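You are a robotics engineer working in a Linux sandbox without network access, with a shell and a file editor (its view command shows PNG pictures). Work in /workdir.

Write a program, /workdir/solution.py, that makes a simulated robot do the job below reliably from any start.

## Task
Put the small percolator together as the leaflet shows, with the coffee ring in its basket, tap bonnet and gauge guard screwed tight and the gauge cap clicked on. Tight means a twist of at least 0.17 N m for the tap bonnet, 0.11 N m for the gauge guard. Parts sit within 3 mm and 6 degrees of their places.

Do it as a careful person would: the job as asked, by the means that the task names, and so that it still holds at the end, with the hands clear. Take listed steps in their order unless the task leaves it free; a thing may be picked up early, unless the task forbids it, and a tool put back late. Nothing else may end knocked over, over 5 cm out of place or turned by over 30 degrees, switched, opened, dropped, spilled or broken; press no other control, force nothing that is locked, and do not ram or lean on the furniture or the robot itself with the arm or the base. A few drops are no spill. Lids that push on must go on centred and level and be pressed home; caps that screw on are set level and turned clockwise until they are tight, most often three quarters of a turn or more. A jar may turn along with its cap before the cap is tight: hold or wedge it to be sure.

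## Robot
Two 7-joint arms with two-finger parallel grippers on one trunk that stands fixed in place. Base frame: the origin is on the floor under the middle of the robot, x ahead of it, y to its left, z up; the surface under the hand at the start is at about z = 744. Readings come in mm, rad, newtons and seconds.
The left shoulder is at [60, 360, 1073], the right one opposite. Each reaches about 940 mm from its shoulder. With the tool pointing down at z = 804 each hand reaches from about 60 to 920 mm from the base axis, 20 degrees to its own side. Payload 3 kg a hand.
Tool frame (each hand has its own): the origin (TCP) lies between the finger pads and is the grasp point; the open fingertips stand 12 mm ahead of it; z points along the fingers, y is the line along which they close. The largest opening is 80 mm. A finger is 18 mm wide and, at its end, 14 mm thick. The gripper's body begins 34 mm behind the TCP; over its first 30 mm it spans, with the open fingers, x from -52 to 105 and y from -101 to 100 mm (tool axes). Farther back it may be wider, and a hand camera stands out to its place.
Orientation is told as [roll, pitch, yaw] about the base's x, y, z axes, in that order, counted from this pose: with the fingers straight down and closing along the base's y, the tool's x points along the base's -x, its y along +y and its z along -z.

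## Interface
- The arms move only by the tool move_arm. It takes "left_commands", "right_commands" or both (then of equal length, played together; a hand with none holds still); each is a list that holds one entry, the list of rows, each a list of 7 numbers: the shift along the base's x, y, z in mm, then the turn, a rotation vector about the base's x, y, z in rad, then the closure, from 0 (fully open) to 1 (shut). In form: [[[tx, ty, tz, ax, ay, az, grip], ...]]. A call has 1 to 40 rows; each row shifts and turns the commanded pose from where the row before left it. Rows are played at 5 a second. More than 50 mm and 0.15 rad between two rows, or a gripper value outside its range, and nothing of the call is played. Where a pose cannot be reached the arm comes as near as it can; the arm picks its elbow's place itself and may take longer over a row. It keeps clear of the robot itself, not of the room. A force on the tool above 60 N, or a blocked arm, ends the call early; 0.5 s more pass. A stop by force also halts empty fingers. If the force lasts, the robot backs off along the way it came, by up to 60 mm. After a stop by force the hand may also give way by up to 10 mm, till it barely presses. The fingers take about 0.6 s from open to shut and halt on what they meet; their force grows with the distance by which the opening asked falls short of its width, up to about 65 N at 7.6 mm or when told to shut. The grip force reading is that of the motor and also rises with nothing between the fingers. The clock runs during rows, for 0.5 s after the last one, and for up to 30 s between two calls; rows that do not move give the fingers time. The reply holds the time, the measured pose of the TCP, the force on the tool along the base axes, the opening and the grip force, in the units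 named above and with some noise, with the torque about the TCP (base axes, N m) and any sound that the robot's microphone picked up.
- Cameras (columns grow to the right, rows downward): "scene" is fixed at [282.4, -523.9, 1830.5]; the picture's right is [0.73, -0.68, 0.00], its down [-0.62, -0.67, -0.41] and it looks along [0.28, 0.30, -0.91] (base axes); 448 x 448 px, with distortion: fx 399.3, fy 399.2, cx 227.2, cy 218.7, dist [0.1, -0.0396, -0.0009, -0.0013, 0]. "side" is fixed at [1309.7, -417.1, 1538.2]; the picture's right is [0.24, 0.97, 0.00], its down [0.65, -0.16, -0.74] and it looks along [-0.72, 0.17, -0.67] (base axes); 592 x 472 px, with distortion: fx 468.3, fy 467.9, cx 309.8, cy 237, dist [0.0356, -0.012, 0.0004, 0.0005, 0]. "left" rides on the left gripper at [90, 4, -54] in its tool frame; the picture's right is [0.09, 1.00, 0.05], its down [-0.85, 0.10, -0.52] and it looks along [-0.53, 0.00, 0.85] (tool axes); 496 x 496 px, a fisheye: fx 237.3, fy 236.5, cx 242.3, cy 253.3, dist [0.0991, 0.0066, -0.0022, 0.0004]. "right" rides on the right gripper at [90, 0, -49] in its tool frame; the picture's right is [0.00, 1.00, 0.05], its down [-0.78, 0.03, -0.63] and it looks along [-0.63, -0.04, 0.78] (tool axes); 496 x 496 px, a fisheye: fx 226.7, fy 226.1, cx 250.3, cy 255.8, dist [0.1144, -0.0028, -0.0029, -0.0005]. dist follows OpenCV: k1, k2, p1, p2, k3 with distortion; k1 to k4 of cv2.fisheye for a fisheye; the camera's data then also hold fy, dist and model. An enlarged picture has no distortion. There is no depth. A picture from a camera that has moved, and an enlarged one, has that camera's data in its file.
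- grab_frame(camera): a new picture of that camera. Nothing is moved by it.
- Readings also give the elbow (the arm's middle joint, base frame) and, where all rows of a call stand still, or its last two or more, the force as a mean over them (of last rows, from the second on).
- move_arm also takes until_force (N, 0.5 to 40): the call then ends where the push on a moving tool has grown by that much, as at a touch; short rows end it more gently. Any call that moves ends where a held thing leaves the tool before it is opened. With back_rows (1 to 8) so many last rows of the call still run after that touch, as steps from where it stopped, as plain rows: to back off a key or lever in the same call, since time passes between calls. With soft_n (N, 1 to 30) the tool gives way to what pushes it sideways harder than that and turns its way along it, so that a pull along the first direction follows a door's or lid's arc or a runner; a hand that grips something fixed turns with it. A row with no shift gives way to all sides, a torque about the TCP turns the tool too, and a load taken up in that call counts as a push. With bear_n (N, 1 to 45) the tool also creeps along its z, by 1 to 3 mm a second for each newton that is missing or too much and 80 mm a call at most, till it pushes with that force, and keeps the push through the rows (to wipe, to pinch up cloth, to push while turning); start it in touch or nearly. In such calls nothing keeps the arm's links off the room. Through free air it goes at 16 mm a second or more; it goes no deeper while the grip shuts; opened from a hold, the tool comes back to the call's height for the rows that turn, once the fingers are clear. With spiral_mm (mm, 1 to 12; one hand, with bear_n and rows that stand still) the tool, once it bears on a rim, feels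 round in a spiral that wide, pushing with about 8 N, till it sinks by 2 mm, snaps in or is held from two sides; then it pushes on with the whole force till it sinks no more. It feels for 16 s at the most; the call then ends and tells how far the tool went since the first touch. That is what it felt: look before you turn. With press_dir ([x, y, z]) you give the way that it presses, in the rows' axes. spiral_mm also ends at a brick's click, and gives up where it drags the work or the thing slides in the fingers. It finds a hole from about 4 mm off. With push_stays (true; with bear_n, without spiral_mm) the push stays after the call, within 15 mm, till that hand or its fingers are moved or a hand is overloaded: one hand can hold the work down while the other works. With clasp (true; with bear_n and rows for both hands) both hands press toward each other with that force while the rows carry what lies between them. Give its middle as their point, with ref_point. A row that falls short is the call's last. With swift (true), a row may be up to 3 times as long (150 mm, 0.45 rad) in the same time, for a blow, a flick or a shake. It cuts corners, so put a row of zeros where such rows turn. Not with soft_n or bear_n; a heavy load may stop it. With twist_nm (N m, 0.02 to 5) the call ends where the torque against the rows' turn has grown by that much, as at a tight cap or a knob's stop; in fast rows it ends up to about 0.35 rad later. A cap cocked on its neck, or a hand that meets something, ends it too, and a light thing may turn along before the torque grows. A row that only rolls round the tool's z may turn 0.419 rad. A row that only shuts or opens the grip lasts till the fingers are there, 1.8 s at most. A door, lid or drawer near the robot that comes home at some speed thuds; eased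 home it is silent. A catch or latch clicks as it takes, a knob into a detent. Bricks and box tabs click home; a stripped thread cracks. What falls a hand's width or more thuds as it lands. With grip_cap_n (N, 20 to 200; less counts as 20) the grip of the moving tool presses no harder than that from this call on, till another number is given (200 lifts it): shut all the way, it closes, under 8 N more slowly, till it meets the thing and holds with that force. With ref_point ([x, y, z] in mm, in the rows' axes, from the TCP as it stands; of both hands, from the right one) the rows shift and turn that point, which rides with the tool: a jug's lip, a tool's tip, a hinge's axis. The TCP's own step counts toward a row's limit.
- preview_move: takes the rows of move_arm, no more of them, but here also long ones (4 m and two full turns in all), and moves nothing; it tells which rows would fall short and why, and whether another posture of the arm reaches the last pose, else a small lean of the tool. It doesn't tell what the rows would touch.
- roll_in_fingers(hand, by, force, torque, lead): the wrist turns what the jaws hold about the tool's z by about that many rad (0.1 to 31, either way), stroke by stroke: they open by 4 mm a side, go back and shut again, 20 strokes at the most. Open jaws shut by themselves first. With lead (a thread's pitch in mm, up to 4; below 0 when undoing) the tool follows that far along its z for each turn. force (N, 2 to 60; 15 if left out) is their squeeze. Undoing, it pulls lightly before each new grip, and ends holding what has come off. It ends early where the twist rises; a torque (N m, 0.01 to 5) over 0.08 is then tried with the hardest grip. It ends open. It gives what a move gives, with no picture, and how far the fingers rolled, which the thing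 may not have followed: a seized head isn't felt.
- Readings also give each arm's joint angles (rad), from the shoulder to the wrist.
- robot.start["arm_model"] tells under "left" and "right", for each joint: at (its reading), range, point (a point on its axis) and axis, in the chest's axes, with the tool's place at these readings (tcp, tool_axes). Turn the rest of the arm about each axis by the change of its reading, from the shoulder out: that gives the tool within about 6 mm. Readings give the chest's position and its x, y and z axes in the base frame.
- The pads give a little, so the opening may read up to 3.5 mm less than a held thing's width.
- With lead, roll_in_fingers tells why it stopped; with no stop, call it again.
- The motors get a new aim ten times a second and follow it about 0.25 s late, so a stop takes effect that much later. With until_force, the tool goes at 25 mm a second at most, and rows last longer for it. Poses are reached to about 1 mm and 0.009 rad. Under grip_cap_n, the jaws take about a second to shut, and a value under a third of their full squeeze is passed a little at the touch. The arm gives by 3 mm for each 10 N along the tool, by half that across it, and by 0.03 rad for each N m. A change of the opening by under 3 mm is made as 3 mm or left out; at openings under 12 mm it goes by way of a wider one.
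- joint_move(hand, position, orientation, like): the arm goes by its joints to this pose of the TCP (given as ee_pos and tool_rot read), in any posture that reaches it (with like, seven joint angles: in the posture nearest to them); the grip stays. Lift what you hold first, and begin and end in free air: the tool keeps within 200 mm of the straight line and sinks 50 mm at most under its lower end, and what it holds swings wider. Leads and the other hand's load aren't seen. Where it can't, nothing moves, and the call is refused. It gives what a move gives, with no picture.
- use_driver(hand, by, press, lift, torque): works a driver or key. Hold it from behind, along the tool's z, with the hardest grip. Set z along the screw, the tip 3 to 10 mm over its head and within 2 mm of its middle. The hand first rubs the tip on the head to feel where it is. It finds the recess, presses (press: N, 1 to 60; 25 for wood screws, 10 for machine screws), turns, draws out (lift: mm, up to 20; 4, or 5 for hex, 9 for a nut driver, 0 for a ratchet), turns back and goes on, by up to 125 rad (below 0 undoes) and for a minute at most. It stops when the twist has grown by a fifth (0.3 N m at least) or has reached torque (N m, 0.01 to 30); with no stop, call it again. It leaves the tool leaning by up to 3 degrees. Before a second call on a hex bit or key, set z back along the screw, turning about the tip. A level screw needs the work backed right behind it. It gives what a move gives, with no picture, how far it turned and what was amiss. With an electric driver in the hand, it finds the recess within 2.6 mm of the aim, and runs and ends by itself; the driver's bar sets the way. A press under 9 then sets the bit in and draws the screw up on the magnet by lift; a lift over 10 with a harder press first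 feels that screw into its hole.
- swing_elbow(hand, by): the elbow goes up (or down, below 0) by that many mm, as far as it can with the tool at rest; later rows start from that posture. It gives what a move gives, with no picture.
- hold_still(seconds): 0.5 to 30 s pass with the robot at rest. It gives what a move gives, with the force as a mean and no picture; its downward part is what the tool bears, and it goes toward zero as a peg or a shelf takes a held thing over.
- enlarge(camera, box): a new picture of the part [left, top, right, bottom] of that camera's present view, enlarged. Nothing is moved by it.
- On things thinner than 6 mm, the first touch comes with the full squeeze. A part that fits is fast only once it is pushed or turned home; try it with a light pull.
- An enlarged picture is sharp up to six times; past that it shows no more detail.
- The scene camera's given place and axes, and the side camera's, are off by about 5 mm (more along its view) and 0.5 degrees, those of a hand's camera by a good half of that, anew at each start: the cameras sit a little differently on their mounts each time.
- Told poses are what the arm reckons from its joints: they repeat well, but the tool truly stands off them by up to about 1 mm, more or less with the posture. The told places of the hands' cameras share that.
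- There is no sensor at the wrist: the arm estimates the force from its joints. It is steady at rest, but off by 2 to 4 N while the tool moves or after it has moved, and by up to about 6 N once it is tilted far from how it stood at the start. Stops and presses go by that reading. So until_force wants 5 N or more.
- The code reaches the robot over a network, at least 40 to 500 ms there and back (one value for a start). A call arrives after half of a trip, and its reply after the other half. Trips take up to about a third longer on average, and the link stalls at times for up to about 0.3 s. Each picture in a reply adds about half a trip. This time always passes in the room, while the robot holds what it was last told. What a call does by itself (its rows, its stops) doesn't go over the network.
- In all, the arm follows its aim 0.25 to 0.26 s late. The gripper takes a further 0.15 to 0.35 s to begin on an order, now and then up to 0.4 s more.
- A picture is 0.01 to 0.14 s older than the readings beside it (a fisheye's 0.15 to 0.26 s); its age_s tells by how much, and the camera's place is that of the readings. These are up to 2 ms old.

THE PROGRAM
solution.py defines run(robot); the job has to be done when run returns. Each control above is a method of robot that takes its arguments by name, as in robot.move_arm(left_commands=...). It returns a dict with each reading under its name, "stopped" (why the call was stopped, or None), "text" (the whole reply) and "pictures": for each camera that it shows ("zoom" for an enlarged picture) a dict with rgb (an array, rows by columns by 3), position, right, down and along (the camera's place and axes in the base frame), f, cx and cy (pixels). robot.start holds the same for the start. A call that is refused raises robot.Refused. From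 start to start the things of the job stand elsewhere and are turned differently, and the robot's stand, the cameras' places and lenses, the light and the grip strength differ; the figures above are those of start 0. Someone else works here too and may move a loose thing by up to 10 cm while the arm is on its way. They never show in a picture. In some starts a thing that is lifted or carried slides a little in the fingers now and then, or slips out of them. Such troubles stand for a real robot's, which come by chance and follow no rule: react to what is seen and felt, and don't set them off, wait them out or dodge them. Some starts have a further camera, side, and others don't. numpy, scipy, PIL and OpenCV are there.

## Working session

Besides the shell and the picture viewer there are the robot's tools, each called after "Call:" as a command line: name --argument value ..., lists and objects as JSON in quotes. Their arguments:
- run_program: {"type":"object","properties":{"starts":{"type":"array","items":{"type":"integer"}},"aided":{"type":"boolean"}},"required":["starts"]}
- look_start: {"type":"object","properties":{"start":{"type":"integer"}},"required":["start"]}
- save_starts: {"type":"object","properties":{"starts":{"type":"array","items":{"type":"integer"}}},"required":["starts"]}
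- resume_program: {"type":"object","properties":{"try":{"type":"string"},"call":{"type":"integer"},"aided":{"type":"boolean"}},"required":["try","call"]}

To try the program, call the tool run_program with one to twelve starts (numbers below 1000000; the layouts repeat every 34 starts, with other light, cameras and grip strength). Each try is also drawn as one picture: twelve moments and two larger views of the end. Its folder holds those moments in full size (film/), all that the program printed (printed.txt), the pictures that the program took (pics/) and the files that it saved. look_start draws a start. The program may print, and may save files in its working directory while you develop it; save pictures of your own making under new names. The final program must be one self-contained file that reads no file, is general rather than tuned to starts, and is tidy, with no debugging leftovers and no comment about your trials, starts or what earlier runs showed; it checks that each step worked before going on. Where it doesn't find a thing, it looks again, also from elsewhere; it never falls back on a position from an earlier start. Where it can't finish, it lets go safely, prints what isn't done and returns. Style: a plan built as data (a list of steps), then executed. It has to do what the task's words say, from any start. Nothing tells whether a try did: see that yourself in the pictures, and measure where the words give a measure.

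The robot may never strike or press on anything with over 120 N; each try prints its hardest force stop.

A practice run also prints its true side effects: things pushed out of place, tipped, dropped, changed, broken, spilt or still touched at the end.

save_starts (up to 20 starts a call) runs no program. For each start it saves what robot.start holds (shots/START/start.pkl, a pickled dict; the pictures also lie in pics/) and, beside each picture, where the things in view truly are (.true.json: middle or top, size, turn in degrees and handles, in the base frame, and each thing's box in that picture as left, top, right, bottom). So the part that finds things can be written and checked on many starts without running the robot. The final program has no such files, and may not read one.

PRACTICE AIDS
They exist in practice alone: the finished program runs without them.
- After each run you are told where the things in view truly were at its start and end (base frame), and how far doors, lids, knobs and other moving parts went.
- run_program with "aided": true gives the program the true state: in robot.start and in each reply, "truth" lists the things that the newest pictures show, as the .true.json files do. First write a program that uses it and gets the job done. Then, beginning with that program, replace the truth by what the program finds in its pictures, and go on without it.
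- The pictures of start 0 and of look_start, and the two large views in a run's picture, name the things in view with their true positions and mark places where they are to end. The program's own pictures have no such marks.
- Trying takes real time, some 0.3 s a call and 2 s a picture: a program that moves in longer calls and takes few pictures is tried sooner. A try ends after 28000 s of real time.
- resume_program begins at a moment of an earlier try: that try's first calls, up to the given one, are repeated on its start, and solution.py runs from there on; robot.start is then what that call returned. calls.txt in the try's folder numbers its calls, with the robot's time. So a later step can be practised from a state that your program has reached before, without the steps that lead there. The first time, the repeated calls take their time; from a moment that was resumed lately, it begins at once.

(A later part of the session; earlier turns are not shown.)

```bash
cd /workdir && cat dev/j_job.py
```

```text
# ---------------------------------------------------------------- the job

THREAD = rad(1050)  # so far the bonnet and the guard turn freely


class Job(Scout):
    def __init__(self, robot):
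        super().__init__(robot)
        self.turned = dict.fromkeys(PARTS, 0.0)

    def approach(self, part):
        """Brings a hand right over the part, looking on the way; tells the move that it is to make."""
        scene, ready, sought = self.scene, None, set()
        for attempt in range(8):
            if part.name not in scene.poses and not self.find(part.name, scene.last[part.name], SHOVE + 60):
                raise DeadEnd(f"the {part.name} was not found")
            move = self.planner.move(part)
            if not move and scene.at_seat(part, scene.poses[part.name]):
                raise DeadEnd(f"the {part.name} does not sit right and cannot be reached")
            if not move:
                scene.forget(part.name)
                raise Trouble(f"neither hand can bring the {part.name} to its place")
            hand, take = move.hand, move.take
            D.log(" plan", hand.side, "direct" if move.direct else "RELAY", np.degrees(take.angles).round(), np.degrees(move.put.angles).round(), move.cost)  #D
            if hand is ready and hand.offset(take) < 10:
                return move
            ready, planned = None, scene.cloud(part.name).mean(0)
            low = max(scene.cloud(part.name)[:, 2].max() + 32, scene.table + 80, take.p[2] + 35)
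            if abs(hand.gap - part.width - part.play) > 2:
                hand.open(part.width + part.play)
            for height in [scene.table + CLEAR] * int(low < scene.table + CLEAR - 30) + [low]:
                self.travel(hand, take.shifted((height - take.p[2]) * UP))
                if not self.review(hand, take.p, sought):
                    break
            else:
                hand.first_view = hand.zoom(scene.cloud(part.name))
                if not scene.refine(part.name, [hand.first_view], 4, FAINT):
                    scene.forget(part.name)
                    continue
                ready, shift = hand, scene.cloud(part.name).mean(0) - planned
                if attempt > 1 and norm(shift) < 2:
                    return replace(move, take=take.shifted(shift))
        raise Trouble(f"no hand got over the {part.name}")

    def square_up(self, hand, part, middle):
        """Turns the open hand round a ring till it faces a flat of its wall, where the fingers shut farthest.

        Held at a corner, the ring jams on the inner finger and falls askew."""
        within, yaws, gaps = hand.aim.shifted(-middle), vec(-3, -1, 1, 3) * pi / 4 / part.flats, []
        for yaw in yaws:
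            hand.go(upright(middle, yaw) @ within)
            hand.shut(GRIP)
            gaps.append(hand.gap)
            hand.open(part.width + RELEASE + 2)
        hand.go(upright(middle, np.angle(-np.exp(1j * part.flats * yaws) @ gaps) / part.flats) @ within)
        hand.zoom(middle + circle(50, 0)); D.log("  FACING", (D.T.get("coffee filter ring", {}).get("yaw", np.nan) - np.degrees(hand.stance.yaw)) % 30 - 15, gaps)  #D

    def take(self, part, move):
        """Goes down and grips the part; tells where it was seen just before."""
        hand, scene, pose = move.hand, self.scene, self.scene.poses[part.name]
        above = move.take.shifted((hand.aim.p[2] - move.take.p[2] - 8) * UP).pose
        hand.play(line(hand.aim, above, 5) + line(above, move.take.pose, 5), until_force=TOUCH)
        if hand.pose.p[2] > move.take.p[2] + 5:
            raise Trouble(f"the hand met something over the {part.name}")
        things, views = scene.things(part.name), [hand.first_view, hand.zoom(scene.cloud(part.name))]
        fit = Fitting(part.shape, pose, views, (1.5, 1.5, 1.5) + (0.03 * fallen(pose),) * 3, things).solve(2.5)
        D.fit("at", part.name, fit, pose, views[1].tool)  #D
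        if scene.fit(part.name, fit.pose, views[1:], 1).match < FAINT:
            scene.forget(part.name)
            raise Trouble(f"the {part.name} was not where the hand came down")
        grasp = pose.into(move.take.p)[2] * UP
        miss = (move.take.p - hand.pose.p + fit.pose.out(grasp) - pose.out(grasp)) * (1, 1, 0)
        if norm(miss) > 1.5:
            hand.shift(miss, 2, until_force=TOUCH)
        if part.flats:
            self.square_up(hand, part, fit.pose.p)
        hand.shut(GRIP)
        held = hand.pose.inverse() @ fit.pose
        hand.part, hand.held = part, held.shifted(vec(0, -held.out(grasp)[1] - part.aside, 0))
        scene.forget(part.name)
        D.log("  shut gap", hand.gap, "miss", miss)  #D
        try:
            hand.feel() if scene.at_seat(part, pose) else hand.refit(things, 0.5)
        except Trouble:
            self.let_go(hand)
            raise
        return fit.pose

    def let_go(self, hand):
        """Opens the fingers and draws them up clear of the part."""
        part, pose = hand.part, hand.pose @ hand.held
        hand.open(part.width + RELEASE)
        hand.part = None
        self.scene.note(part.name, pose)
        hand.shift(max(self.scene.cloud(part.name)[:, 2].max() + 32 - hand.aim.p[2], 25) * UP, 12)

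    def set_down(self, hand, planned=None):
        """Sets the held part on a free spot, as near as may be to the planned stance."""
        part, scene = hand.part, self.scene
        spots = scene.free_spots(part)
        for height in (45, 30):
            stances = self.planner.rests(hand, part, hand.held, scene.relief(), spots)
            if not stances:
                raise Trouble(f"there is no free spot for the {part.name}")
            planned = min(stances, key=lambda stance: stance.cost + (planned is not None and stance.distance(planned)))
            self.travel(hand, planned.shifted(height * UP))
            with suppress(Trouble):
                hand.refit(scene.things(), 1.5)
        hand.play(line(hand.aim, planned.shifted(5 * UP).pose, 5)
                  + line(planned.shifted(5 * UP).pose, planned.shifted(-1.5 * UP).pose, 1.3), until_force=TOUCH)
        self.let_go(hand)

    def fit_pot(self, part, views, reaches, pinned=False):
        """Finds the pot anew, most exactly at the part's seat, or if pinned just how it is turned about that.

        Tells False if it is missing from these views."""
        scene, fit = self.scene, best_of([])
        guess = scene.poses[POT].shifted((scene.table - scene.poses[POT].p[2]) / 2 * UP)
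        for reach in reaches:
            doubt = (0.3, 0.3, 0.5, 0, 0, 0.01 * reach) if pinned else (0.7 * reach, 0.7 * reach, 1.0, 0, 0, 0.005 * reach)
            fit = Fitting(SHAPES[POT], guess, views, doubt, scene.things(POT), scene.seat(part, part.entry)).solve(reach)
            D.fit("pot", POT, fit, scene.poses[POT], views[-1].tool, part.seat + part.entry * UP)  #D
            near = norm(fit.pose.out(part.seat) - guess.out(part.seat)) < 2.5
            if fit.match > (FAINT if near else 0.42) and (near or fit.sight > 0.1):
                scene.note(POT, fit.pose)
                return True
        return fit.sight < 0.1

    def mouth(self, part, views):
        """Where the part enters what it goes onto."""
        scene = self.scene
        if part.onto == POT:
            return scene.seat(part, part.entry).p
        onto, pose = PARTS[part.onto], scene.poses[part.onto]
        doubt = (2, 2, 0.8, 0.004, 0.004, 0) if onto.thread else (0.6, 0.6, 0.8, 0.012, 0.012, 0)
        fit = Fitting(onto.shape, pose, views, doubt, scene.things(onto.name), pose).solve(4)
        D.fit("onto", onto.name, fit, pose, views[-1].tool, (part.entry - onto.home) * UP)  #D
        if fit.match > FAINT:
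            scene.note_with_pot(onto.name, fit.pose) if onto.thread else scene.note(onto.name, fit.pose)
        elif onto.thread:
            raise PotGone(f"the {onto.name} is not where it was")
        return scene.poses[onto.name].out((part.entry - onto.home) * UP)

    def hover(self, hand):
        """The stance in which the held part hangs over its seat, and how far it can go down from there."""
        part = hand.part
        puts = self.planner.puts(hand, part, hand.held, self.planner.room(part))
        for put in sorted(puts, key=lambda put: put.cost + min(2, hand.offset(put) / 20) + hand.offset(put) / 900):
            depth = self.scene.seat(part, part.entry + HOVER).p[2] - (put.pose @ hand.held).p[2]
            hover = put.shifted(depth * UP)
            if hand.offset(hover) < 10 or self.way(hand, hand.stance, hover):
                return hover, depth
        raise Trouble(f"the {part.name} cannot reach its place as it lies in the fingers")

    def line_up(self, hand):
        """Holds the part over its seat and looks at both; tells where it enters and how low its foot can go."""
        part, scene, wide = hand.part, self.scene, hand.part.shape.radius > 40
        hover, _ = self.hover(hand)
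        steps = [(part.shape.radius + 8) * level(hover.yaw + swing) for swing in (0, 0.6, -0.6, 1.2, -1.2) if wide]
        asides = [hover.shifted(step + 42 * UP) for step in steps]
        self.travel(hand, next((aside for aside in asides if self.planner.fits(hand, aside)), hover.shifted(42 * UP)))
        around = scene.seat(part, part.entry).out(np.r_[circle(24, 0), circle(24, -40)])
        hand.refit(scene.things(), 1.2)
        views = [hand.past_part(view) for view in (hand.frame(), hand.zoom(around, 60 * wide + 5))]
        if not self.fit_pot(part, views, (4, 10, 25)):
            raise PotGone("the pot is not where it was")
        hover, depth = self.hover(hand)
        self.travel(hand, hover)
        near = hand.zoom(np.r_[around, (hand.pose @ hand.held).out(part.shape.cloud)], 20 * wide + 4)
        hand.refit(scene.things(), 0.8, near)
        views = views[not wide:] + [hand.past_part(near)]
        self.fit_pot(part, views, (2,))
        mouth = self.mouth(part, views)
        return mouth, mouth[2] + HOVER - depth

    def lower(self, hand, mouth, floor):
        """Lowers the held part upright through the mouth; tells the height of its foot in the pot."""
        part, scene = hand.part, self.scene
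        base = mouth[2] - part.entry
        floor += np.interp(floor - base - part.rest, (0.4, 0.6, 8), (-2.5, 0, 1))
        R = attitude(vec(hand.stance.yaw, *righting(hand.held)))
        centre = scene.seat(part, 0).p if part.onto == "pump stem" else mouth
        heights = [mouth[2] + HOVER] * 2
        while heights[-1] > floor:
            slow = heights[-1] > mouth[2] - 22 or heights[-1] < max(floor, base + part.inside * part.push) + 12
            heights.append(max(floor, heights[-1] - (1.5 if slow else 5)))
        shares = np.interp(heights, (mouth[2] - 45, mouth[2] - 15), (1, 0))
        poses = [Pose(vec(*(mouth + share * (centre - mouth))[:2], height) - R @ hand.held.p, R)
                 for share, height in zip(shares, heights)]
        hand.play(line(hand.aim, poses[0], 3) + poses[1:], until_force=TOUCH)
        D.log("  lowered to", (hand.pose @ hand.held).p[2] - base, "floor", floor - base, "off", ((hand.pose @ hand.held).p - mouth)[:2], "F", hand.reading("ft_force"))  #D
        hand.refit(scene.things(), 0.6)
        D.truly(part)  #D
        return (hand.pose @ hand.held).p[2] - base

    def twist_in(self, hand):
        """Works the held part home by turning it to and fro; a straight push would tip the pot."""
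        part, foot, (low, high) = hand.part, (hand.pose @ hand.held).p, self.planner.leeway(hand)
        depth, within = foot[2] - self.scene.seat(part, part.home - 3).p[2], hand.aim.shifted(-foot)
        yaws = np.r_[span(0, high, 0.135), span(high, low, 0.135), span(low, 0, 0.135)][1:]
        count = ceil(depth / (4.4 * (high - low))) * len(yaws)
        hand.shut(FIRM_GRIP)
        hand.play([upright(foot - depth * min(1, k / count) * UP, yaws[k % len(yaws)]) @ within
                   for k in range(count + len(yaws))], until_force=13)
        D.log("  twisted", (hand.pose @ hand.held).out(32 * UP), "to", (hand.pose @ hand.held).p[2] - self.scene.poses[POT].p[2], "F", hand.reading("ft_force"), "gap", hand.gap); hand.zoom((hand.pose @ hand.held).out(part.shape.cloud), 20); D.truly(part)  #D

    def press(self, hand):
        """Presses the held part harder and harder, till it clicks or sinks no more."""
        part, before = hand.part, np.inf
        for force in (18, 28, 36, 44, 51):
            hand.bear(force)
            short = (hand.pose @ hand.held).p[2] - self.scene.seat(part, part.home).p[2]
            D.log("  pressed", force, "short", short, "F", hand.reading("ft_force"), "gap", hand.gap)  #D
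            if hand.clicked if part.click else short < 2.5 and force > 30 and before - short < 0.8:
                break
            before = short
        hand.shift((hand.pose.p[2] - hand.aim.p[2] - 1) * UP, 7)

    def seat(self, hand):
        """Lets go of a part that has found its way in, after bringing it home if it takes a push."""
        if hand.part.push:
            self.twist_in(hand) if hand.part.soft else self.press(hand)
        self.let_go(hand)

    def insert(self, hand):
        part = hand.part
        for peck in ((0, 0), (-1.1, 0), (1.1, 0), (0, -0.9), (0, 0.9), (-2.2, 0), (2.2, 0)):
            mouth, floor = self.line_up(hand)
            height = self.lower(hand, upright(mouth, hand.stance.yaw).out(vec(*peck, 0)), floor)
            if height < part.inside:
                return self.seat(hand)
            D.log("  BLOCKED", height)  #D
            hand.shift((part.entry + HOVER - height) * UP, 6)
        raise Trouble(f"the {part.name} did not go in")

    def inspect(self, hand, part, height):
        """Looks from where the hand is, and in doubt from higher up, whether the part sits at this height."""
        scene, shape, views = self.scene, part.shape, []
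        doubt = (3, 3, 0.6) if part.aside else (0.6, 0.6, 2.5)
        for rise in (0, 45):
            if rise:
                hand.shift(rise * UP)
            cloud = scene.seat(part, height).out(np.r_[shape.cloud, circle(22, -25), circle(22, part.entry - height)])
            views += [hand.zoom(cloud)] + ([hand.frame()] if part.seat is AXIS else [])
            scene.note(part.name, scene.seat(part, height))
            self.fit_pot(part, views, (2,))
            seat = scene.seat(part, height)
            fit = best_of(Fitting(shape, seat @ upright(lift * UP, 2 * pi * k / shape.spins), views,
                                  doubt + (0.015, 0.015, 0.4 * (shape.spins > 1)), scene.things(part.name)).solve(4)
                          for lift in span(0, (part.entry - height) * bool(rise), 9) for k in range(shape.spins))
            off = seat.into(fit.pose.out(shape.middle)) - shape.middle
            D.fit("inspect", part.name, fit, seat); D.log("  off", off, np.degrees(fit.pose.lean)); D.truly(part)  #D
            if fit.match > (FAINT if rise else 0.42) and norm(off) < (part.slack if rise else 2.8) and fit.pose.lean < rad(5.5):
                scene.note(part.name, fit.pose)
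                if norm(off) > 3:
                    print(f"Not quite done: the {part.name} lies {norm(off):.0f} mm off its place, out of the fingers' reach.")
                return True
        if fit.match > SEEN:
            scene.note(part.name, fit.pose)
        else:
            scene.forget(part.name)
        return False

    def recover(self):
        """Gets both hands empty and up into free air."""
        for hand in self.hands:
            if part := hand.part:
                self.scene.last[part.name] = hand.pose.p
                hand.play([hand.aim] * 3)
                if hand.gap < EMPTY:
                    hand.part = None
                elif self.scene.depth(part, hand.pose @ hand.held) < part.inside:
                    self.let_go(hand)
            if hand.aim.p[2] < self.scene.table + HIGH - 40:
                hand.shift(40 * UP, 10)
            if hand.part:
                self.set_down(hand)

    def fit(self, name):
        """Takes a part to its seat, trying anew till it is seen to sit there."""
        part, scene, reason, tries = PARTS[name], self.scene, "it did not sit right", 0
        self.planner.failed.clear()
        for hand in self.hands:
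            hand.clicked = False
        for _ in range(10):
            try:
                self.recover() if any(hand.part for hand in self.hands) else None
                move = self.approach(part)
                hand, wedged = move.hand, part.push and scene.depth(part) < part.inside
                self.take(part, move)
                if wedged:
                    self.seat(hand)
                else:
                    hand.follow([hand.stance.shifted(height * UP) for height in (4, 10, 18, 30)])
                    if not move.direct:
                        self.set_down(hand, move.put)
                        continue
                    self.insert(hand)
                tries += 1
                if self.inspect(hand, part, part.rest) and (
                        any(hand.clicked for hand in self.hands) if part.click
                        else not part.push or tries > 2 or scene.depth(part) < part.home + 1.8):
                    return scene.seated.append(name)
                D.log("  NOT SEATED")  #D
            except DeadEnd:
                raise
            except Trouble as trouble:
                reason = trouble
                D.log("  TROUBLE", trouble)  #D
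                self.planner.failed += [hand.stance for hand in self.hands]
                with suppress(Trouble):
                    self.recover()
                if isinstance(trouble, PotGone):
                    self.find_pot([], SHOVE)
        raise DeadEnd(reason)

    def straighten(self, part, pivot):
        """Grips a part that leans in its seat, rights it about this point of it and works it home again."""
        move = self.approach(part)
        hand, seen = move.hand, self.take(part, move)
        pose = hand.pose @ hand.held
        hand.shut(FIRM_GRIP)
        hand.go(Pose(seen.out(pivot), turn(np.cross(pose.axis, UP))) @ hand.aim.shifted(-pose.out(pivot)), 0.7)
        self.seat(hand)

    def plumb(self, name):
        """Looks from above whether a part that can lean in its seat stands straight, and straightens it if not."""
        part, scene, pivot, tried = PARTS[name], self.scene, 10 * UP, []
        for limit in np.radians([3, 4, 5, 5.5]):
            views = [self.visit(scene.poses[name].p, CLEAR + 50, tried).zoom(scene.cloud(name), 12)]
            self.fit_pot(part, views, (3,))
            seat = scene.seat(part, part.home)
            fit = Fitting(part.shape, seat, views, (0.2, 0.2, 0.4, 0.06, 0.06, 0), scene.things(name), seat.shifted(pivot)).solve(4)
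            D.fit("plumb", name, fit, seat); D.truly(part)  #D
            if fit.match > FAINT:
                scene.note(name, fit.pose)
                if fit.pose.lean < limit:
                    return
                with suppress(Trouble):
                    self.straighten(part, pivot)
                self.recover()
                scene.note(name, seat)
                tried.clear()
        print(f"Not quite done: the {name} is not seen to stand straight.")

    def centre(self, hand, part, views):
        """Looks where a part on its thread stands now; the pot has gone with it, and may have turned."""
        scene, pose, spins = self.scene, self.scene.poses[part.name], part.shape.spins
        views.append(hand.zoom(scene.cloud(part.name)))
        fit = best_of(Fitting(part.shape, upright(pose.p, 2 * pi * k / spins), views[-2:], (2, 2, 1, 0, 0, 0.3 * (spins > 1)),
                              scene.things(part.name)).solve(4) for k in range(spins))
        D.fit("centre", part.name, fit, pose, hand.pose, part.bite * UP); D.truly(part)  #D
        if fit.match < FAINT:
            raise Trouble(f"the {part.name} is not seen on its thread")
        scene.note_with_pot(part.name, fit.pose)
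        if norm((fit.pose.p - pose.p)[:2]) > 1.2 or len(views) == 1 and self.turned[part.name] > THREAD:
            self.fit_pot(part, [hand.frame()], (12,), pinned=True)
            scene.note(part.name, fit.pose)

    def turn_on(self, part, twist):
        """Turns a part by long and light strokes, at last by short and firm ones.

        It is tight once it has twice borne well over this twist, or has borne that and dragged the pot round."""
        scene, views = self.scene, []
        hand, stance, sweep = self.planner.sweep(part)
        within, clear = scene.seat(part, part.home).inverse() @ stance.pose, (part.shape.height - part.bite + 25) * UP

        def arc(first, last, step):
            foot = Pose(scene.poses[part.name].p, scene.poses[POT].R)
            return [foot @ upright(AXIS, -yaw) @ within for yaw in span(first, last, step)]

        hand.open(part.width + part.play - 2)
        self.travel(hand, stance.shifted(clear + part.thread * UP))
        self.centre(hand, part, views)
        hand.go(arc(0, 0, 1)[0], 5, until_force=TOUCH)
        if hand.pose.p[2] > arc(0, 0, 1)[0].p[2] + 5:
            raise Trouble(f"the hand met something over the {part.name}")
        self.centre(hand, part, views)
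        grip, borne, felt = 28, 0, 0.0
        for count in range(ceil(THREAD / sweep) + 28):
            left = THREAD - self.turned[part.name]
            light = left > rad(15) and felt < 0.12
            angle = min(sweep, left if light else rad(15 if felt < 0.12 else 7))
            stroke = arc(0, angle, 0.14 if light else 0.05)
            hand.shut(LIGHT_GRIP if light else grip, stroke[1:] + stroke[-1:] * 2)
            loaded, pushed, gripped = hand.reading("ft_torque")[2], hand.reading("ft_force"), hand.gap > part.width - 5
            hand.open(part.width + part.play - 2)
            felt = (loaded - hand.reading("ft_torque")[2]) * gripped
            D.log("  stroke", round(np.degrees(angle)), "grip", grip * (not light), "F", pushed - hand.reading("ft_force"), "T", loaded, "twist", felt)  #D
            self.turned[part.name] += angle * gripped
            pot, look = scene.poses[POT], count % 3 == 0 or not light or norm((pushed - hand.reading("ft_force"))[:2]) > 3
            if look:
                self.centre(hand, part, views := [])
            dragged = heading(pot.R[:, 0] @ scene.poses[POT].R) > rad(3.5)
            borne += int(felt > twist + 0.1) + int(dragged and felt > twist)
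            if borne >= 2 and not light:
                hand.shift(clear, 12)
                self.centre(hand, part, [])
                return hand
            grip = min(grip + 6 * (0.1 < felt < twist + 0.13), 50)
            back = arc(angle, 0, 0.145)
            hand.play(line(hand.aim, back[0], 5) + back[1:])
            if look and light:
                self.centre(hand, part, views)
                hand.go(arc(0, 0, 1)[0])
        raise DeadEnd(f"the {part.name} did not get tight")

    def screw(self, name, twist):
        """Screws a part tight, and makes sure that it sits at its place then."""
        part, reason = PARTS[name], "it did not screw down"
        for _ in range(3):
            try:
                if self.inspect(self.turn_on(part, twist), part, part.home):
                    return
            except DeadEnd:
                raise
            except Trouble as trouble:
                reason = trouble
                D.log("  TROUBLE", trouble)  #D
                self.recover()
            self.scene.note(name, self.scene.seat(part, np.interp(self.turned[name], (0, THREAD), (part.rest, part.home))))
            self.find_pot([], 40)
        raise DeadEnd(reason)

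    def withdraw(self):
        """Lets go safely and takes both hands clear."""
        with suppress(Trouble):
            self.recover()
        for hand in self.hands:
            with suppress(Trouble):
                self.park(hand)


PLAN = [
    ("survey",),
    ("fit", "pump stem"),
    ("fit", "stem spring"),
    ("fit", "basket"),
    ("fit", "coffee ring"),
    ("fit", "spreader plate"),
    ("fit", "lid"),
    ("fit", "seat cup"),
    ("plumb", "seat cup"),
    ("fit", "tap spring"),
    ("fit", "bonnet"),
    ("screw", "bonnet", 0.17),
    ("fit", "gauge guard"),
    ("screw", "gauge guard", 0.11),
    ("fit", "sight tube"),
    ("fit", "gauge cap"),
]


def run(robot):
    robot = D.wrap(robot)  #D
    job = Job(robot)
    for index, (action, *details) in enumerate(PLAN):
        try:
            D.log("STEP", action, *details); D.dump(job, PLAN[index])  #D
            getattr(job, action)(*details)
        except Trouble as trouble:
            print(f"Stopped: {trouble}. Not done: " + ", ".join(" ".join(step[:2]) for step in PLAN[index:]))
            break
    job.withdraw()
```

```bash
cd /workdir && cat dev/f_arm.py dev/i_scout.py dev/c_parts.py
```

```text
# ---------------------------------------------------------------- the hands

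LIGHT_GRIP, GRIP, FIRM_GRIP, TOUCH = 20, 25, 55, 6.5  # N
GIVE = 0.58  # the arm gives by so many mm for each N


class Arm:
    def __init__(self, robot, side):
        self.robot, self.side, self.reply = robot, side, robot.start
        self.chain, self.aim, self.settled = Chain(robot.start, side), self.pose, True
        self.closure, self.clicked = 1 - min(self.gap, WIDEST) / WIDEST, False

    def reading(self, name):
        return np.array(self.reply[f"{self.side}_{name}"], float)

    @property
    def pose(self):
        axes = Rotation.from_euler("xyz", self.reading("tool_rot")).as_matrix() @ TOOL_DOWN
        return Pose(self.reading("ee_pos"), axes)

    @property
    def stance(self):
        return stance_of(self.aim)

    @property
    def joints(self):
        return self.reading("joint angles")[None]

    @property
    def gap(self):
        return float(self.reading("finger_gap"))

    def offset(self, stance):
        """How far the hand is from being right over or under this stance, turns counted in."""
        return norm((stance.p - self.aim.p)[:2]) + 100 * norm((stance.pose.R - self.aim.R).ravel())

    def ask(self, control, **arguments):
        try:
            reply = getattr(self.robot, control)(**arguments)
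        except self.robot.Refused as refusal:
            raise Trouble(f"{control} was refused: {refusal}") from None
        self.clicked |= bool(re.search("heard:.*(snap|click)", reply["text"]))
        return reply

    def act(self, control, **arguments):
        self.reply, self.settled = self.ask(control, **arguments), False
        D.acted(self, control, arguments)  #D

    def play(self, poses, **options):
        """Goes through the poses, a row each; tells why it stopped early, or None."""
        for first in range(0, len(poses), 40):
            chunk = poses[first:first + 40]
            rows = [[*map(float, b.p - a.p), *map(float, rotvec(b.R @ a.R.T)), self.closure]
                    for a, b in zip([self.aim] + chunk, chunk)]
            self.act("move_arm", **{f"{self.side}_commands": [rows]}, **options)
            now, moved = self.pose, norm(chunk[-1].p - self.aim.p) > 5
            miss, free = norm(now.p - chunk[-1].p), moved and norm(self.reading("ft_force")) < TOUCH
            # Rows add up, so the aim is drawn to where the hand comes to rest in free air.
            self.aim = now if self.reply["stopped"] or miss > 15 else between(chunk[-1], now, free * np.clip(miss / 4, 0.35, 1))
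            if self.reply["stopped"]:
                return self.reply["stopped"]
        return None

    def go(self, goal, step=35, **options):
        return self.play(line(self.aim, goal, step), **options)

    def shift(self, shift, step=35, **options):
        return self.go(self.aim.shifted(shift), step, **options)

    def follow(self, stances):
        """Travels along a route, and raises the elbow whenever it has sunk aside."""
        poses = [self.aim]
        for stance in stances:
            poses += line(poses[-1], stance.pose, 42)
        poses = poses[1:]
        while poses:
            if len(poses) > 4 and abs(self.joints[0, 2]) > 0.3:
                self.act("swing_elbow", hand=self.side, by=150)
            q, count = self.joints, 0
            while count < len(poses) and (count < 4 or abs(q[0, 2]) < 0.55):
                q, _ = self.chain.solve(poses[count].p[None], poses[count].R[None], q, 3)
                count += 1
            stop = self.play(poses[:count])
            if stop or norm(self.pose.p - poses[count - 1].p) > 10:
                raise Trouble(f"the {self.side} arm was held up on its way ({stop})")
            poses = poses[count:]

    def bear(self, force):
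        """Presses straight down with this force."""
        self.play([self.aim] * 9, bear_n=min(force, 45), press_dir=[0, 0, -1], grip_cap_n=max(GRIP, 1.4 * force))
        if not self.reply["stopped"]:
            self.aim = self.aim.shifted((self.pose.p[2] - GIVE * self.reading("ft_force")[2] - self.aim.p[2]) * UP)
            if force > 45:
                self.shift(GIVE * (45 - force) * UP, 1)

    def open(self, gap):
        self.closure = 1 - min(gap, WIDEST) / WIDEST
        self.play([self.aim])

    def shut(self, force, then=()):
        self.closure = 1.0
        self.play([self.aim, *then], grip_cap_n=force)


class Hand(Arm):
    """An arm with its camera, and the part that it holds with that part's pose in the tool's frame."""

    def __init__(self, robot, side):
        super().__init__(robot, side)
        self.lens = View(robot.start["pictures"][side])
        self.bracket, self.mount = self.pose.inverse() @ self.lens.camera, ORIGIN
        self.part = self.held = self.first_view = None

    def shoot(self, control, name, **arguments):
        if not self.settled:
            time.sleep(0.25)  # a picture is that much older than its readings
            self.settled = True
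        view = View(self.ask(control, camera=self.side, **arguments)["pictures"][name], self.mount)
        view.tool = view.camera @ (self.bracket @ self.mount).inverse()
        view.covers = [(hand_shape(round(self.gap)), view.tool)]
        D.shot(self, view)  #D
        return view

    def frame(self):
        return self.shoot("grab_frame", self.side)

    def zoom(self, points, margin=8):
        """An enlarged view of these points and so many mm around them."""
        points = (self.pose @ self.bracket @ self.mount).into(points)
        pixels = self.lens.project(self.lens.camera.out(points))
        margin *= self.lens.focal[0] / norm(points.mean(0))
        middle = (pixels.min(0) + pixels.max(0)) / 2
        half = np.maximum(pixels.max(0) - middle + margin, 30)
        low, high = (middle - half).clip(10, self.lens.size - 70), (middle + half).clip(70, self.lens.size - 10)
        return self.shoot("enlarge", "zoom", box=[int(edge) for edge in (*low, *high)])

    def calibrate(self):
        if self.gap < WIDEST - 1:
            self.open(WIDEST)
        corners = vec(*[(x, y, z) for x in (-12, 14) for y, z in ((36, 16), (58, 16), (40, -34), (72, -34))])
        views = [self.zoom(self.pose.out(corners * (1, sign, 1)), 0) for sign in (1, -1)]
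        for view in views:
            view.covers = []
        mount, match = find_mount(views, views[0].tool, round(self.gap))
        D.log("mount", self.side, match, mount.p, np.degrees(rotvec(mount.R)))  #D
        if match > SEEN:
            self.mount = self.mount @ mount
        return match > SEEN

    def past_part(self, view):
        """The view with the held part blocking it."""
        view = copy(view)
        view.covers = view.covers + [(self.part.shape, view.tool @ self.held)]
        return view

    def feel(self):
        if not max(EMPTY, self.part.width - 7) < self.gap < self.part.width + 3:
            raise Trouble(f"the {self.part.name} is not between the fingers")

    def refit(self, things, slide, view=None):
        """Finds anew how the held part lies in the fingers; it may have slid by so much along its axis."""
        self.feel()
        part = self.part
        view = view or self.zoom((self.pose @ self.held).out(part.shape.cloud))
        tool, pose, spin = view.tool, view.tool @ self.held, 0.1 * (part.shape.spins > 1)
        about = pose @ upright(pose.into(tool.p)[2] * UP, heading(tool.R[:, 1] @ pose.R) - pi / 2)
        shape = part.shape
        if part.soft:
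            pose, shapes = Pose(pose.p, about.R), [shape.squeezed(share) for share in span(0.48, 0.88, 0.04)]
            shape = max(shapes, key=lambda one: Fitting(one, pose, [view], (0.4, 0.6, 0.3, 0.01, 0.01, 0), things, about).solve(1).match)
        fit = Fitting(shape, pose, [view], (1.2, 0.6, slide, 0.012, 0.03, spin), things, about).solve(3)
        if fit.sight < 0.3:
            return
        if fit.match < SURE:
            slid = best_of(Fitting(shape, pose, [view], (5, 1.5, 6, 0.08, 0.25, 4 * spin), things, about).solve(reach)
                           for reach in (6, 0.5 * shape.size))
            fit = slid if slid.match > max(fit.match + 0.06, 0.42) else fit
        D.fit("held", part.name, fit, pose, tool)  #D
        if fit.match < FAINT:
            raise Trouble(f"the {part.name} is not seen in the fingers")
        self.held = tool.inverse() @ fit.pose


# ---------------------------------------------------------------- getting about and looking

class Scout:
    """Moves the hands about and keeps the scene up to date."""

    def __init__(self, robot):
        self.robot, self.scene = robot, Scene(TABLE)
        self.hands = [Hand(robot, side) for side in ("left", "right")]
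        self.planner = Planner(self.hands, self.scene)

    def berth(self, hand):
        """Where a hand waits out of the way."""
        bearing = 0.85 * np.sign(hand.chain.shoulder[1])
        return Stance(vec(*(hand.chain.shoulder + 400 * level(bearing))[:2], self.scene.table + HIGH), bearing)

    def way(self, hand, start, goal):
        load = load_of(hand.part, hand.held) if hand.part else finger_points(hand.gap, hand.gap)
        return route(hand.chain, self.scene.relief(), start, goal, load)

    def travel(self, hand, goal):
        way = [goal] if hand.offset(goal) < 10 else self.way(hand, hand.stance, goal)
        if not way:
            via = replace(self.berth(hand), yaw=0.0).shifted(vec(150, -hand.chain.shoulder[1], 0))
            legs = self.way(hand, hand.stance, via), self.way(hand, via, goal)
            if not all(legs):
                raise Trouble(f"the {hand.side} hand has no free way")
            way = legs[0] + legs[1]
        other = self.hands[hand is self.hands[0]]
        if min((stance.p[1] - other.aim.p[1]) * np.sign(hand.chain.shoulder[1]) for stance in way) < 430:
            self.park(other)
        D.log("  travel", hand.side, goal.p, np.degrees(goal.angles).round())  #D
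        hand.follow(way)

    def park(self, hand):
        if hand.offset(self.berth(hand)) > 30:
            way = self.way(hand, hand.stance, self.berth(hand))
            if not way:
                raise Trouble(f"the {hand.side} hand has no free way")
            hand.follow(way)

    def visit(self, point, height, tried):
        """Takes a hand to where it sees the point from a new side."""
        hand, stance = self.planner.lookout(vec(*point[:2], self.scene.table), height, tried)
        self.travel(hand, stance)
        tried.append(hand.pose.out(hand.bracket.p))
        return hand

    def survey(self):
        """Finds the pot, the trays, the leaflet and all parts."""
        scene, tried = self.scene, []
        for hand in self.hands:
            calibrated = hand.calibrate()
            if hand.aim.p[2] < TABLE + HIGH or not calibrated:
                hand.shift(max(TABLE + HIGH - hand.aim.p[2], 30) * UP)
            calibrated or hand.calibrate()
        views = [hand.frame() for hand in self.hands]
        views += [View(picture) for name, picture in self.robot.start["pictures"].items() if name in ("scene", "side")]
        for point in ((600, 200), (600, -400), (750, -100), None):
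            if scene.sketch(views):
                break
            if not point:
                raise Trouble("the pot, the trays and the leaflet were not all found")
            views.append(self.visit(point, HIGH, tried).frame())
        D.scene(scene)  #D
        pot = [hand.zoom(scene.cloud(POT), 20) for hand in self.hands]
        scene.level(pot, [scene.poses[POT]])
        for index, tray in enumerate(TRAYS):
            hand = self.visit(scene.poses[tray].p, HIGH, [])
            pot.append(hand.zoom(scene.cloud(POT)))
            sure = scene.level(pot, [scene.poses[POT]])
            frame = hand.frame()
            for name in (tray, "leaflet"):
                scene.refine(name, [frame], 10)
            self.search(hand, [name for name in PARTS if PARTS[name].tray == index], scene.poses[tray].p, 300, frame)
            tried.append(frame.eye)
        if not sure:
            self.find_pot(pot, 20)
        for name in PARTS:
            if name not in scene.poses and not self.find(name, scene.poses[TRAYS[PARTS[name].tray]].p, 300, tried):
                raise Trouble(f"the {name} was not found")
        scene.turn_trays()
        D.scene(scene)  #D

    def find_pot(self, views, radius):
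        """Seeks the pot within this radius from one side after another, till its place and its turn are sure."""
        scene, last, tried = self.scene, self.scene.poses[POT], [view.eye for view in views]
        for _ in range(4):
            views = views[-1:] + [self.visit(last.p, HIGH + 30, tried).zoom(last.out(SHAPES[POT].cloud), radius)]
            places = last.p + lattice(*[span(-radius, radius, 8)] * 2, [0])
            if scene.level(views, scan(POT_BODY, places, [ORIGIN], views, 7, 2)) and len(views) > 1:
                return
        raise DeadEnd("the pot with its tap and gauge was not found")

    def examine(self, hand, name, pose, reach=4):
        view = hand.zoom(pose.out(SHAPES[name].cloud), reach + 6)
        fit = self.scene.fit(name, pose, [view], reach, spin=True)
        D.fit("examine", name, fit, pose)  #D
        return fit

    def spot(self, hand, name, areas):
        """Seeks a part in these (view, middle, radius), and notes it if an enlarged view bears it out."""
        scene, best, pose = self.scene, SEEN, None
        unlikely = 0.0 if PARTS[name].tippy or name in scene.last else 0.12
        for rests, handicap in ((STANDING, 0.0), (SHAPES[name].lying, unlikely)):
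            if rests and best < SURE:
                fits = [scene.fit(name, guess, [view], 5) for view, middle, radius in areas
                        for guess in scene.guesses(name, [view], middle, radius, rests, 5 if len(areas) == 1 else 2)]
                for fit in sorted(fits, key=lambda fit: -fit.likeness(0.75))[:3]:
                    if fit.likeness(0.75) > 0.15 and fit.sight > 0.4 and best < SURE:
                        fit = self.examine(hand, name, fit.pose)
                        if fit.likeness(0.35) - handicap > best and fit.sight > 0.4:
                            best, pose = fit.likeness(0.35) - handicap, fit.pose
        if pose:
            scene.note(name, pose)

    def search(self, hand, names, middle, radius, frame=None):
        """Seeks these parts in a circle from where the hand is: first all of it at once, then piece by piece."""
        middle, names = vec(*middle[:2], self.scene.table), sorted(names, key=lambda name: -SHAPES[name].size)
        pieces = [(middle + 0.7 * radius * way, 0.5 * radius) for way in [AXIS, *level(np.arange(6) * pi / 3)]]
        for circles in [[(middle, radius)]] + [pieces] * (radius > 200):
            names = [name for name in names if name not in self.scene.poses]
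            areas = [(frame or hand.frame() if size > 200 else hand.zoom(at + circle(size, 20), 20), at, size)
                     for at, size in circles if names]
            for name in names:
                self.spot(hand, name, areas)

    def find(self, name, near, radius, tried=()):
        """Seeks a part from one place after another, first around the given point."""
        tried, scene = list(tried), self.scene
        around = sorted((scene.poses[thing].p for thing in (POT, *TRAYS)), key=lambda point: norm(point - near))
        D.log("FIND", name, near, radius)  #D
        for middle, size, height in ([(near, radius, CLEAR + 50), (near, 300, HIGH), (near, radius, CLEAR + 50)]
                                     + [(point, 350, HIGH) for point in around]):
            missing = [other for other in PARTS if other not in scene.poses]
            self.search(self.visit(middle, height, tried), missing, middle, size)
            if name in scene.poses:
                return True
        return False

    def review(self, hand, point, sought):
        """Checks what stands around a point and seeks, once, what is gone; tells whether all was in its place."""
        frame, scene = hand.frame(), self.scene
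        before = {name: pose for name, pose in scene.loose().items() if name not in sought}
        for tray in TRAYS:
            if norm((scene.poses[tray].p - point)[:2]) < 260:
                scene.refine(tray, [frame], 3)
        for name, pose in before.items():
            fit = scene.fit(name, pose, [frame], 3) if norm((pose.p - point)[:2]) < 260 else best_of([])
            if fit.sight > 0.6 and (fit.likeness(0.75) < SEEN or norm(fit.pose.p - pose.p) > 4):
                D.fit("suspect", name, fit, pose)  #D
                fit = self.examine(hand, name, pose)
                if fit.match > SEEN:
                    scene.note(name, fit.pose)
                elif fit.match < FAINT and fit.sight > 0.5:
                    scene.forget(name)
                    sought.add(name)
        for name, pose in before.items():
            self.search(hand, [name], pose.p, SHOVE)
        for name, pose in before.items():
            name in scene.poses or self.find(name, pose.p, SHOVE, [frame.eye])
        return (norm(hand.pose.p - frame.tool.p) < 2
                and all(name in scene.poses and norm(scene.poses[name].p - pose.p) < 6 for name, pose in before.items()))


@dataclass(frozen=True)
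class Part:
    """How a part is handled. Heights are those of its foot over the pot's foot."""
    name: str
    tray: int            # the tray at which it is sought first
    width: float         # its width between the fingers
    bite: float          # how far over its foot the fingertips hold it
    seat: np.ndarray     # its axis in the pot's frame
    onto: str            # the thing on which it is centred
    entry: float         # where it meets that thing
    inside: float        # once it is this low, it has found its way in
    home: float          # where it ends
    drop: float = 2.0    # how far over its home it may be let go where the hand has no room
    thread: float = 0.0  # how far it sinks as it is screwed on
    push: bool = False   # it has to be pressed home
    click: bool = False  # and clicks then
    soft: bool = False   # it is of rubber: the fingers press it flat, and it slides home when twisted
    tippy: bool = False  # it lies on its side as readily as it stands
    aside: float = 0.0   # how far off its axis it is held
    slack: float = 2.8   # how far off its place it can lie when it is in
    flats: int = 0       # how many flats its wall has
    play: float = 16.0   # by how much the fingers open wider to take it

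    @property
    def shape(self):
        return SHAPES[self.name]

    @property
    def rest(self):
        return self.home + self.thread


PARTS = {part.name: part for part in (
    Part("pump stem", 0, 10, 135, AXIS, POT, 72, 64.5, 62, drop=10),
    Part("stem spring", 0, 17.7, 3, AXIS, "pump stem", 211.7, 200, 133, drop=62, play=11),
    Part("basket", 0, 18, 36, AXIS, "pump stem", 211.7, 185, 149.5, drop=30),
    Part("coffee ring", 1, 34.5, 3.6, AXIS, "basket", 211.7, 216, 151, drop=66, aside=31.7, slack=9.5, flats=12, play=13),
    Part("spreader plate", 0, 27, 6, AXIS, "basket", 211.7, 195, 192),
    Part("lid", 1, 32.6, 31, AXIS, POT, 223.2, 222.2, 217.5, push=True),
    Part("seat cup", 0, 8, 28, TAP, POT, 97.4, 95, 74, push=True, soft=True),
    Part("tap spring", 0, 14.8, 2.5, TAP, "seat cup", 111.8, 107, 90, drop=13, play=11),
    Part("bonnet", 0, 34.5, 11, TAP, POT, 111.8, 95.3, 89, thread=4.4, tippy=True),
    Part("gauge guard", 1, 21.7, 105, GAUGE, POT, 88.3, 87.9, 82.5, thread=4.5),
    Part("sight tube", 1, 13, 118, GAUGE, "gauge guard", 207.1, 110, 90.5, drop=12),
    Part("gauge cap", 1, 29.5, 7, GAUGE, "gauge guard", 217.1, 210.5, 201, push=True, click=True))}
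```

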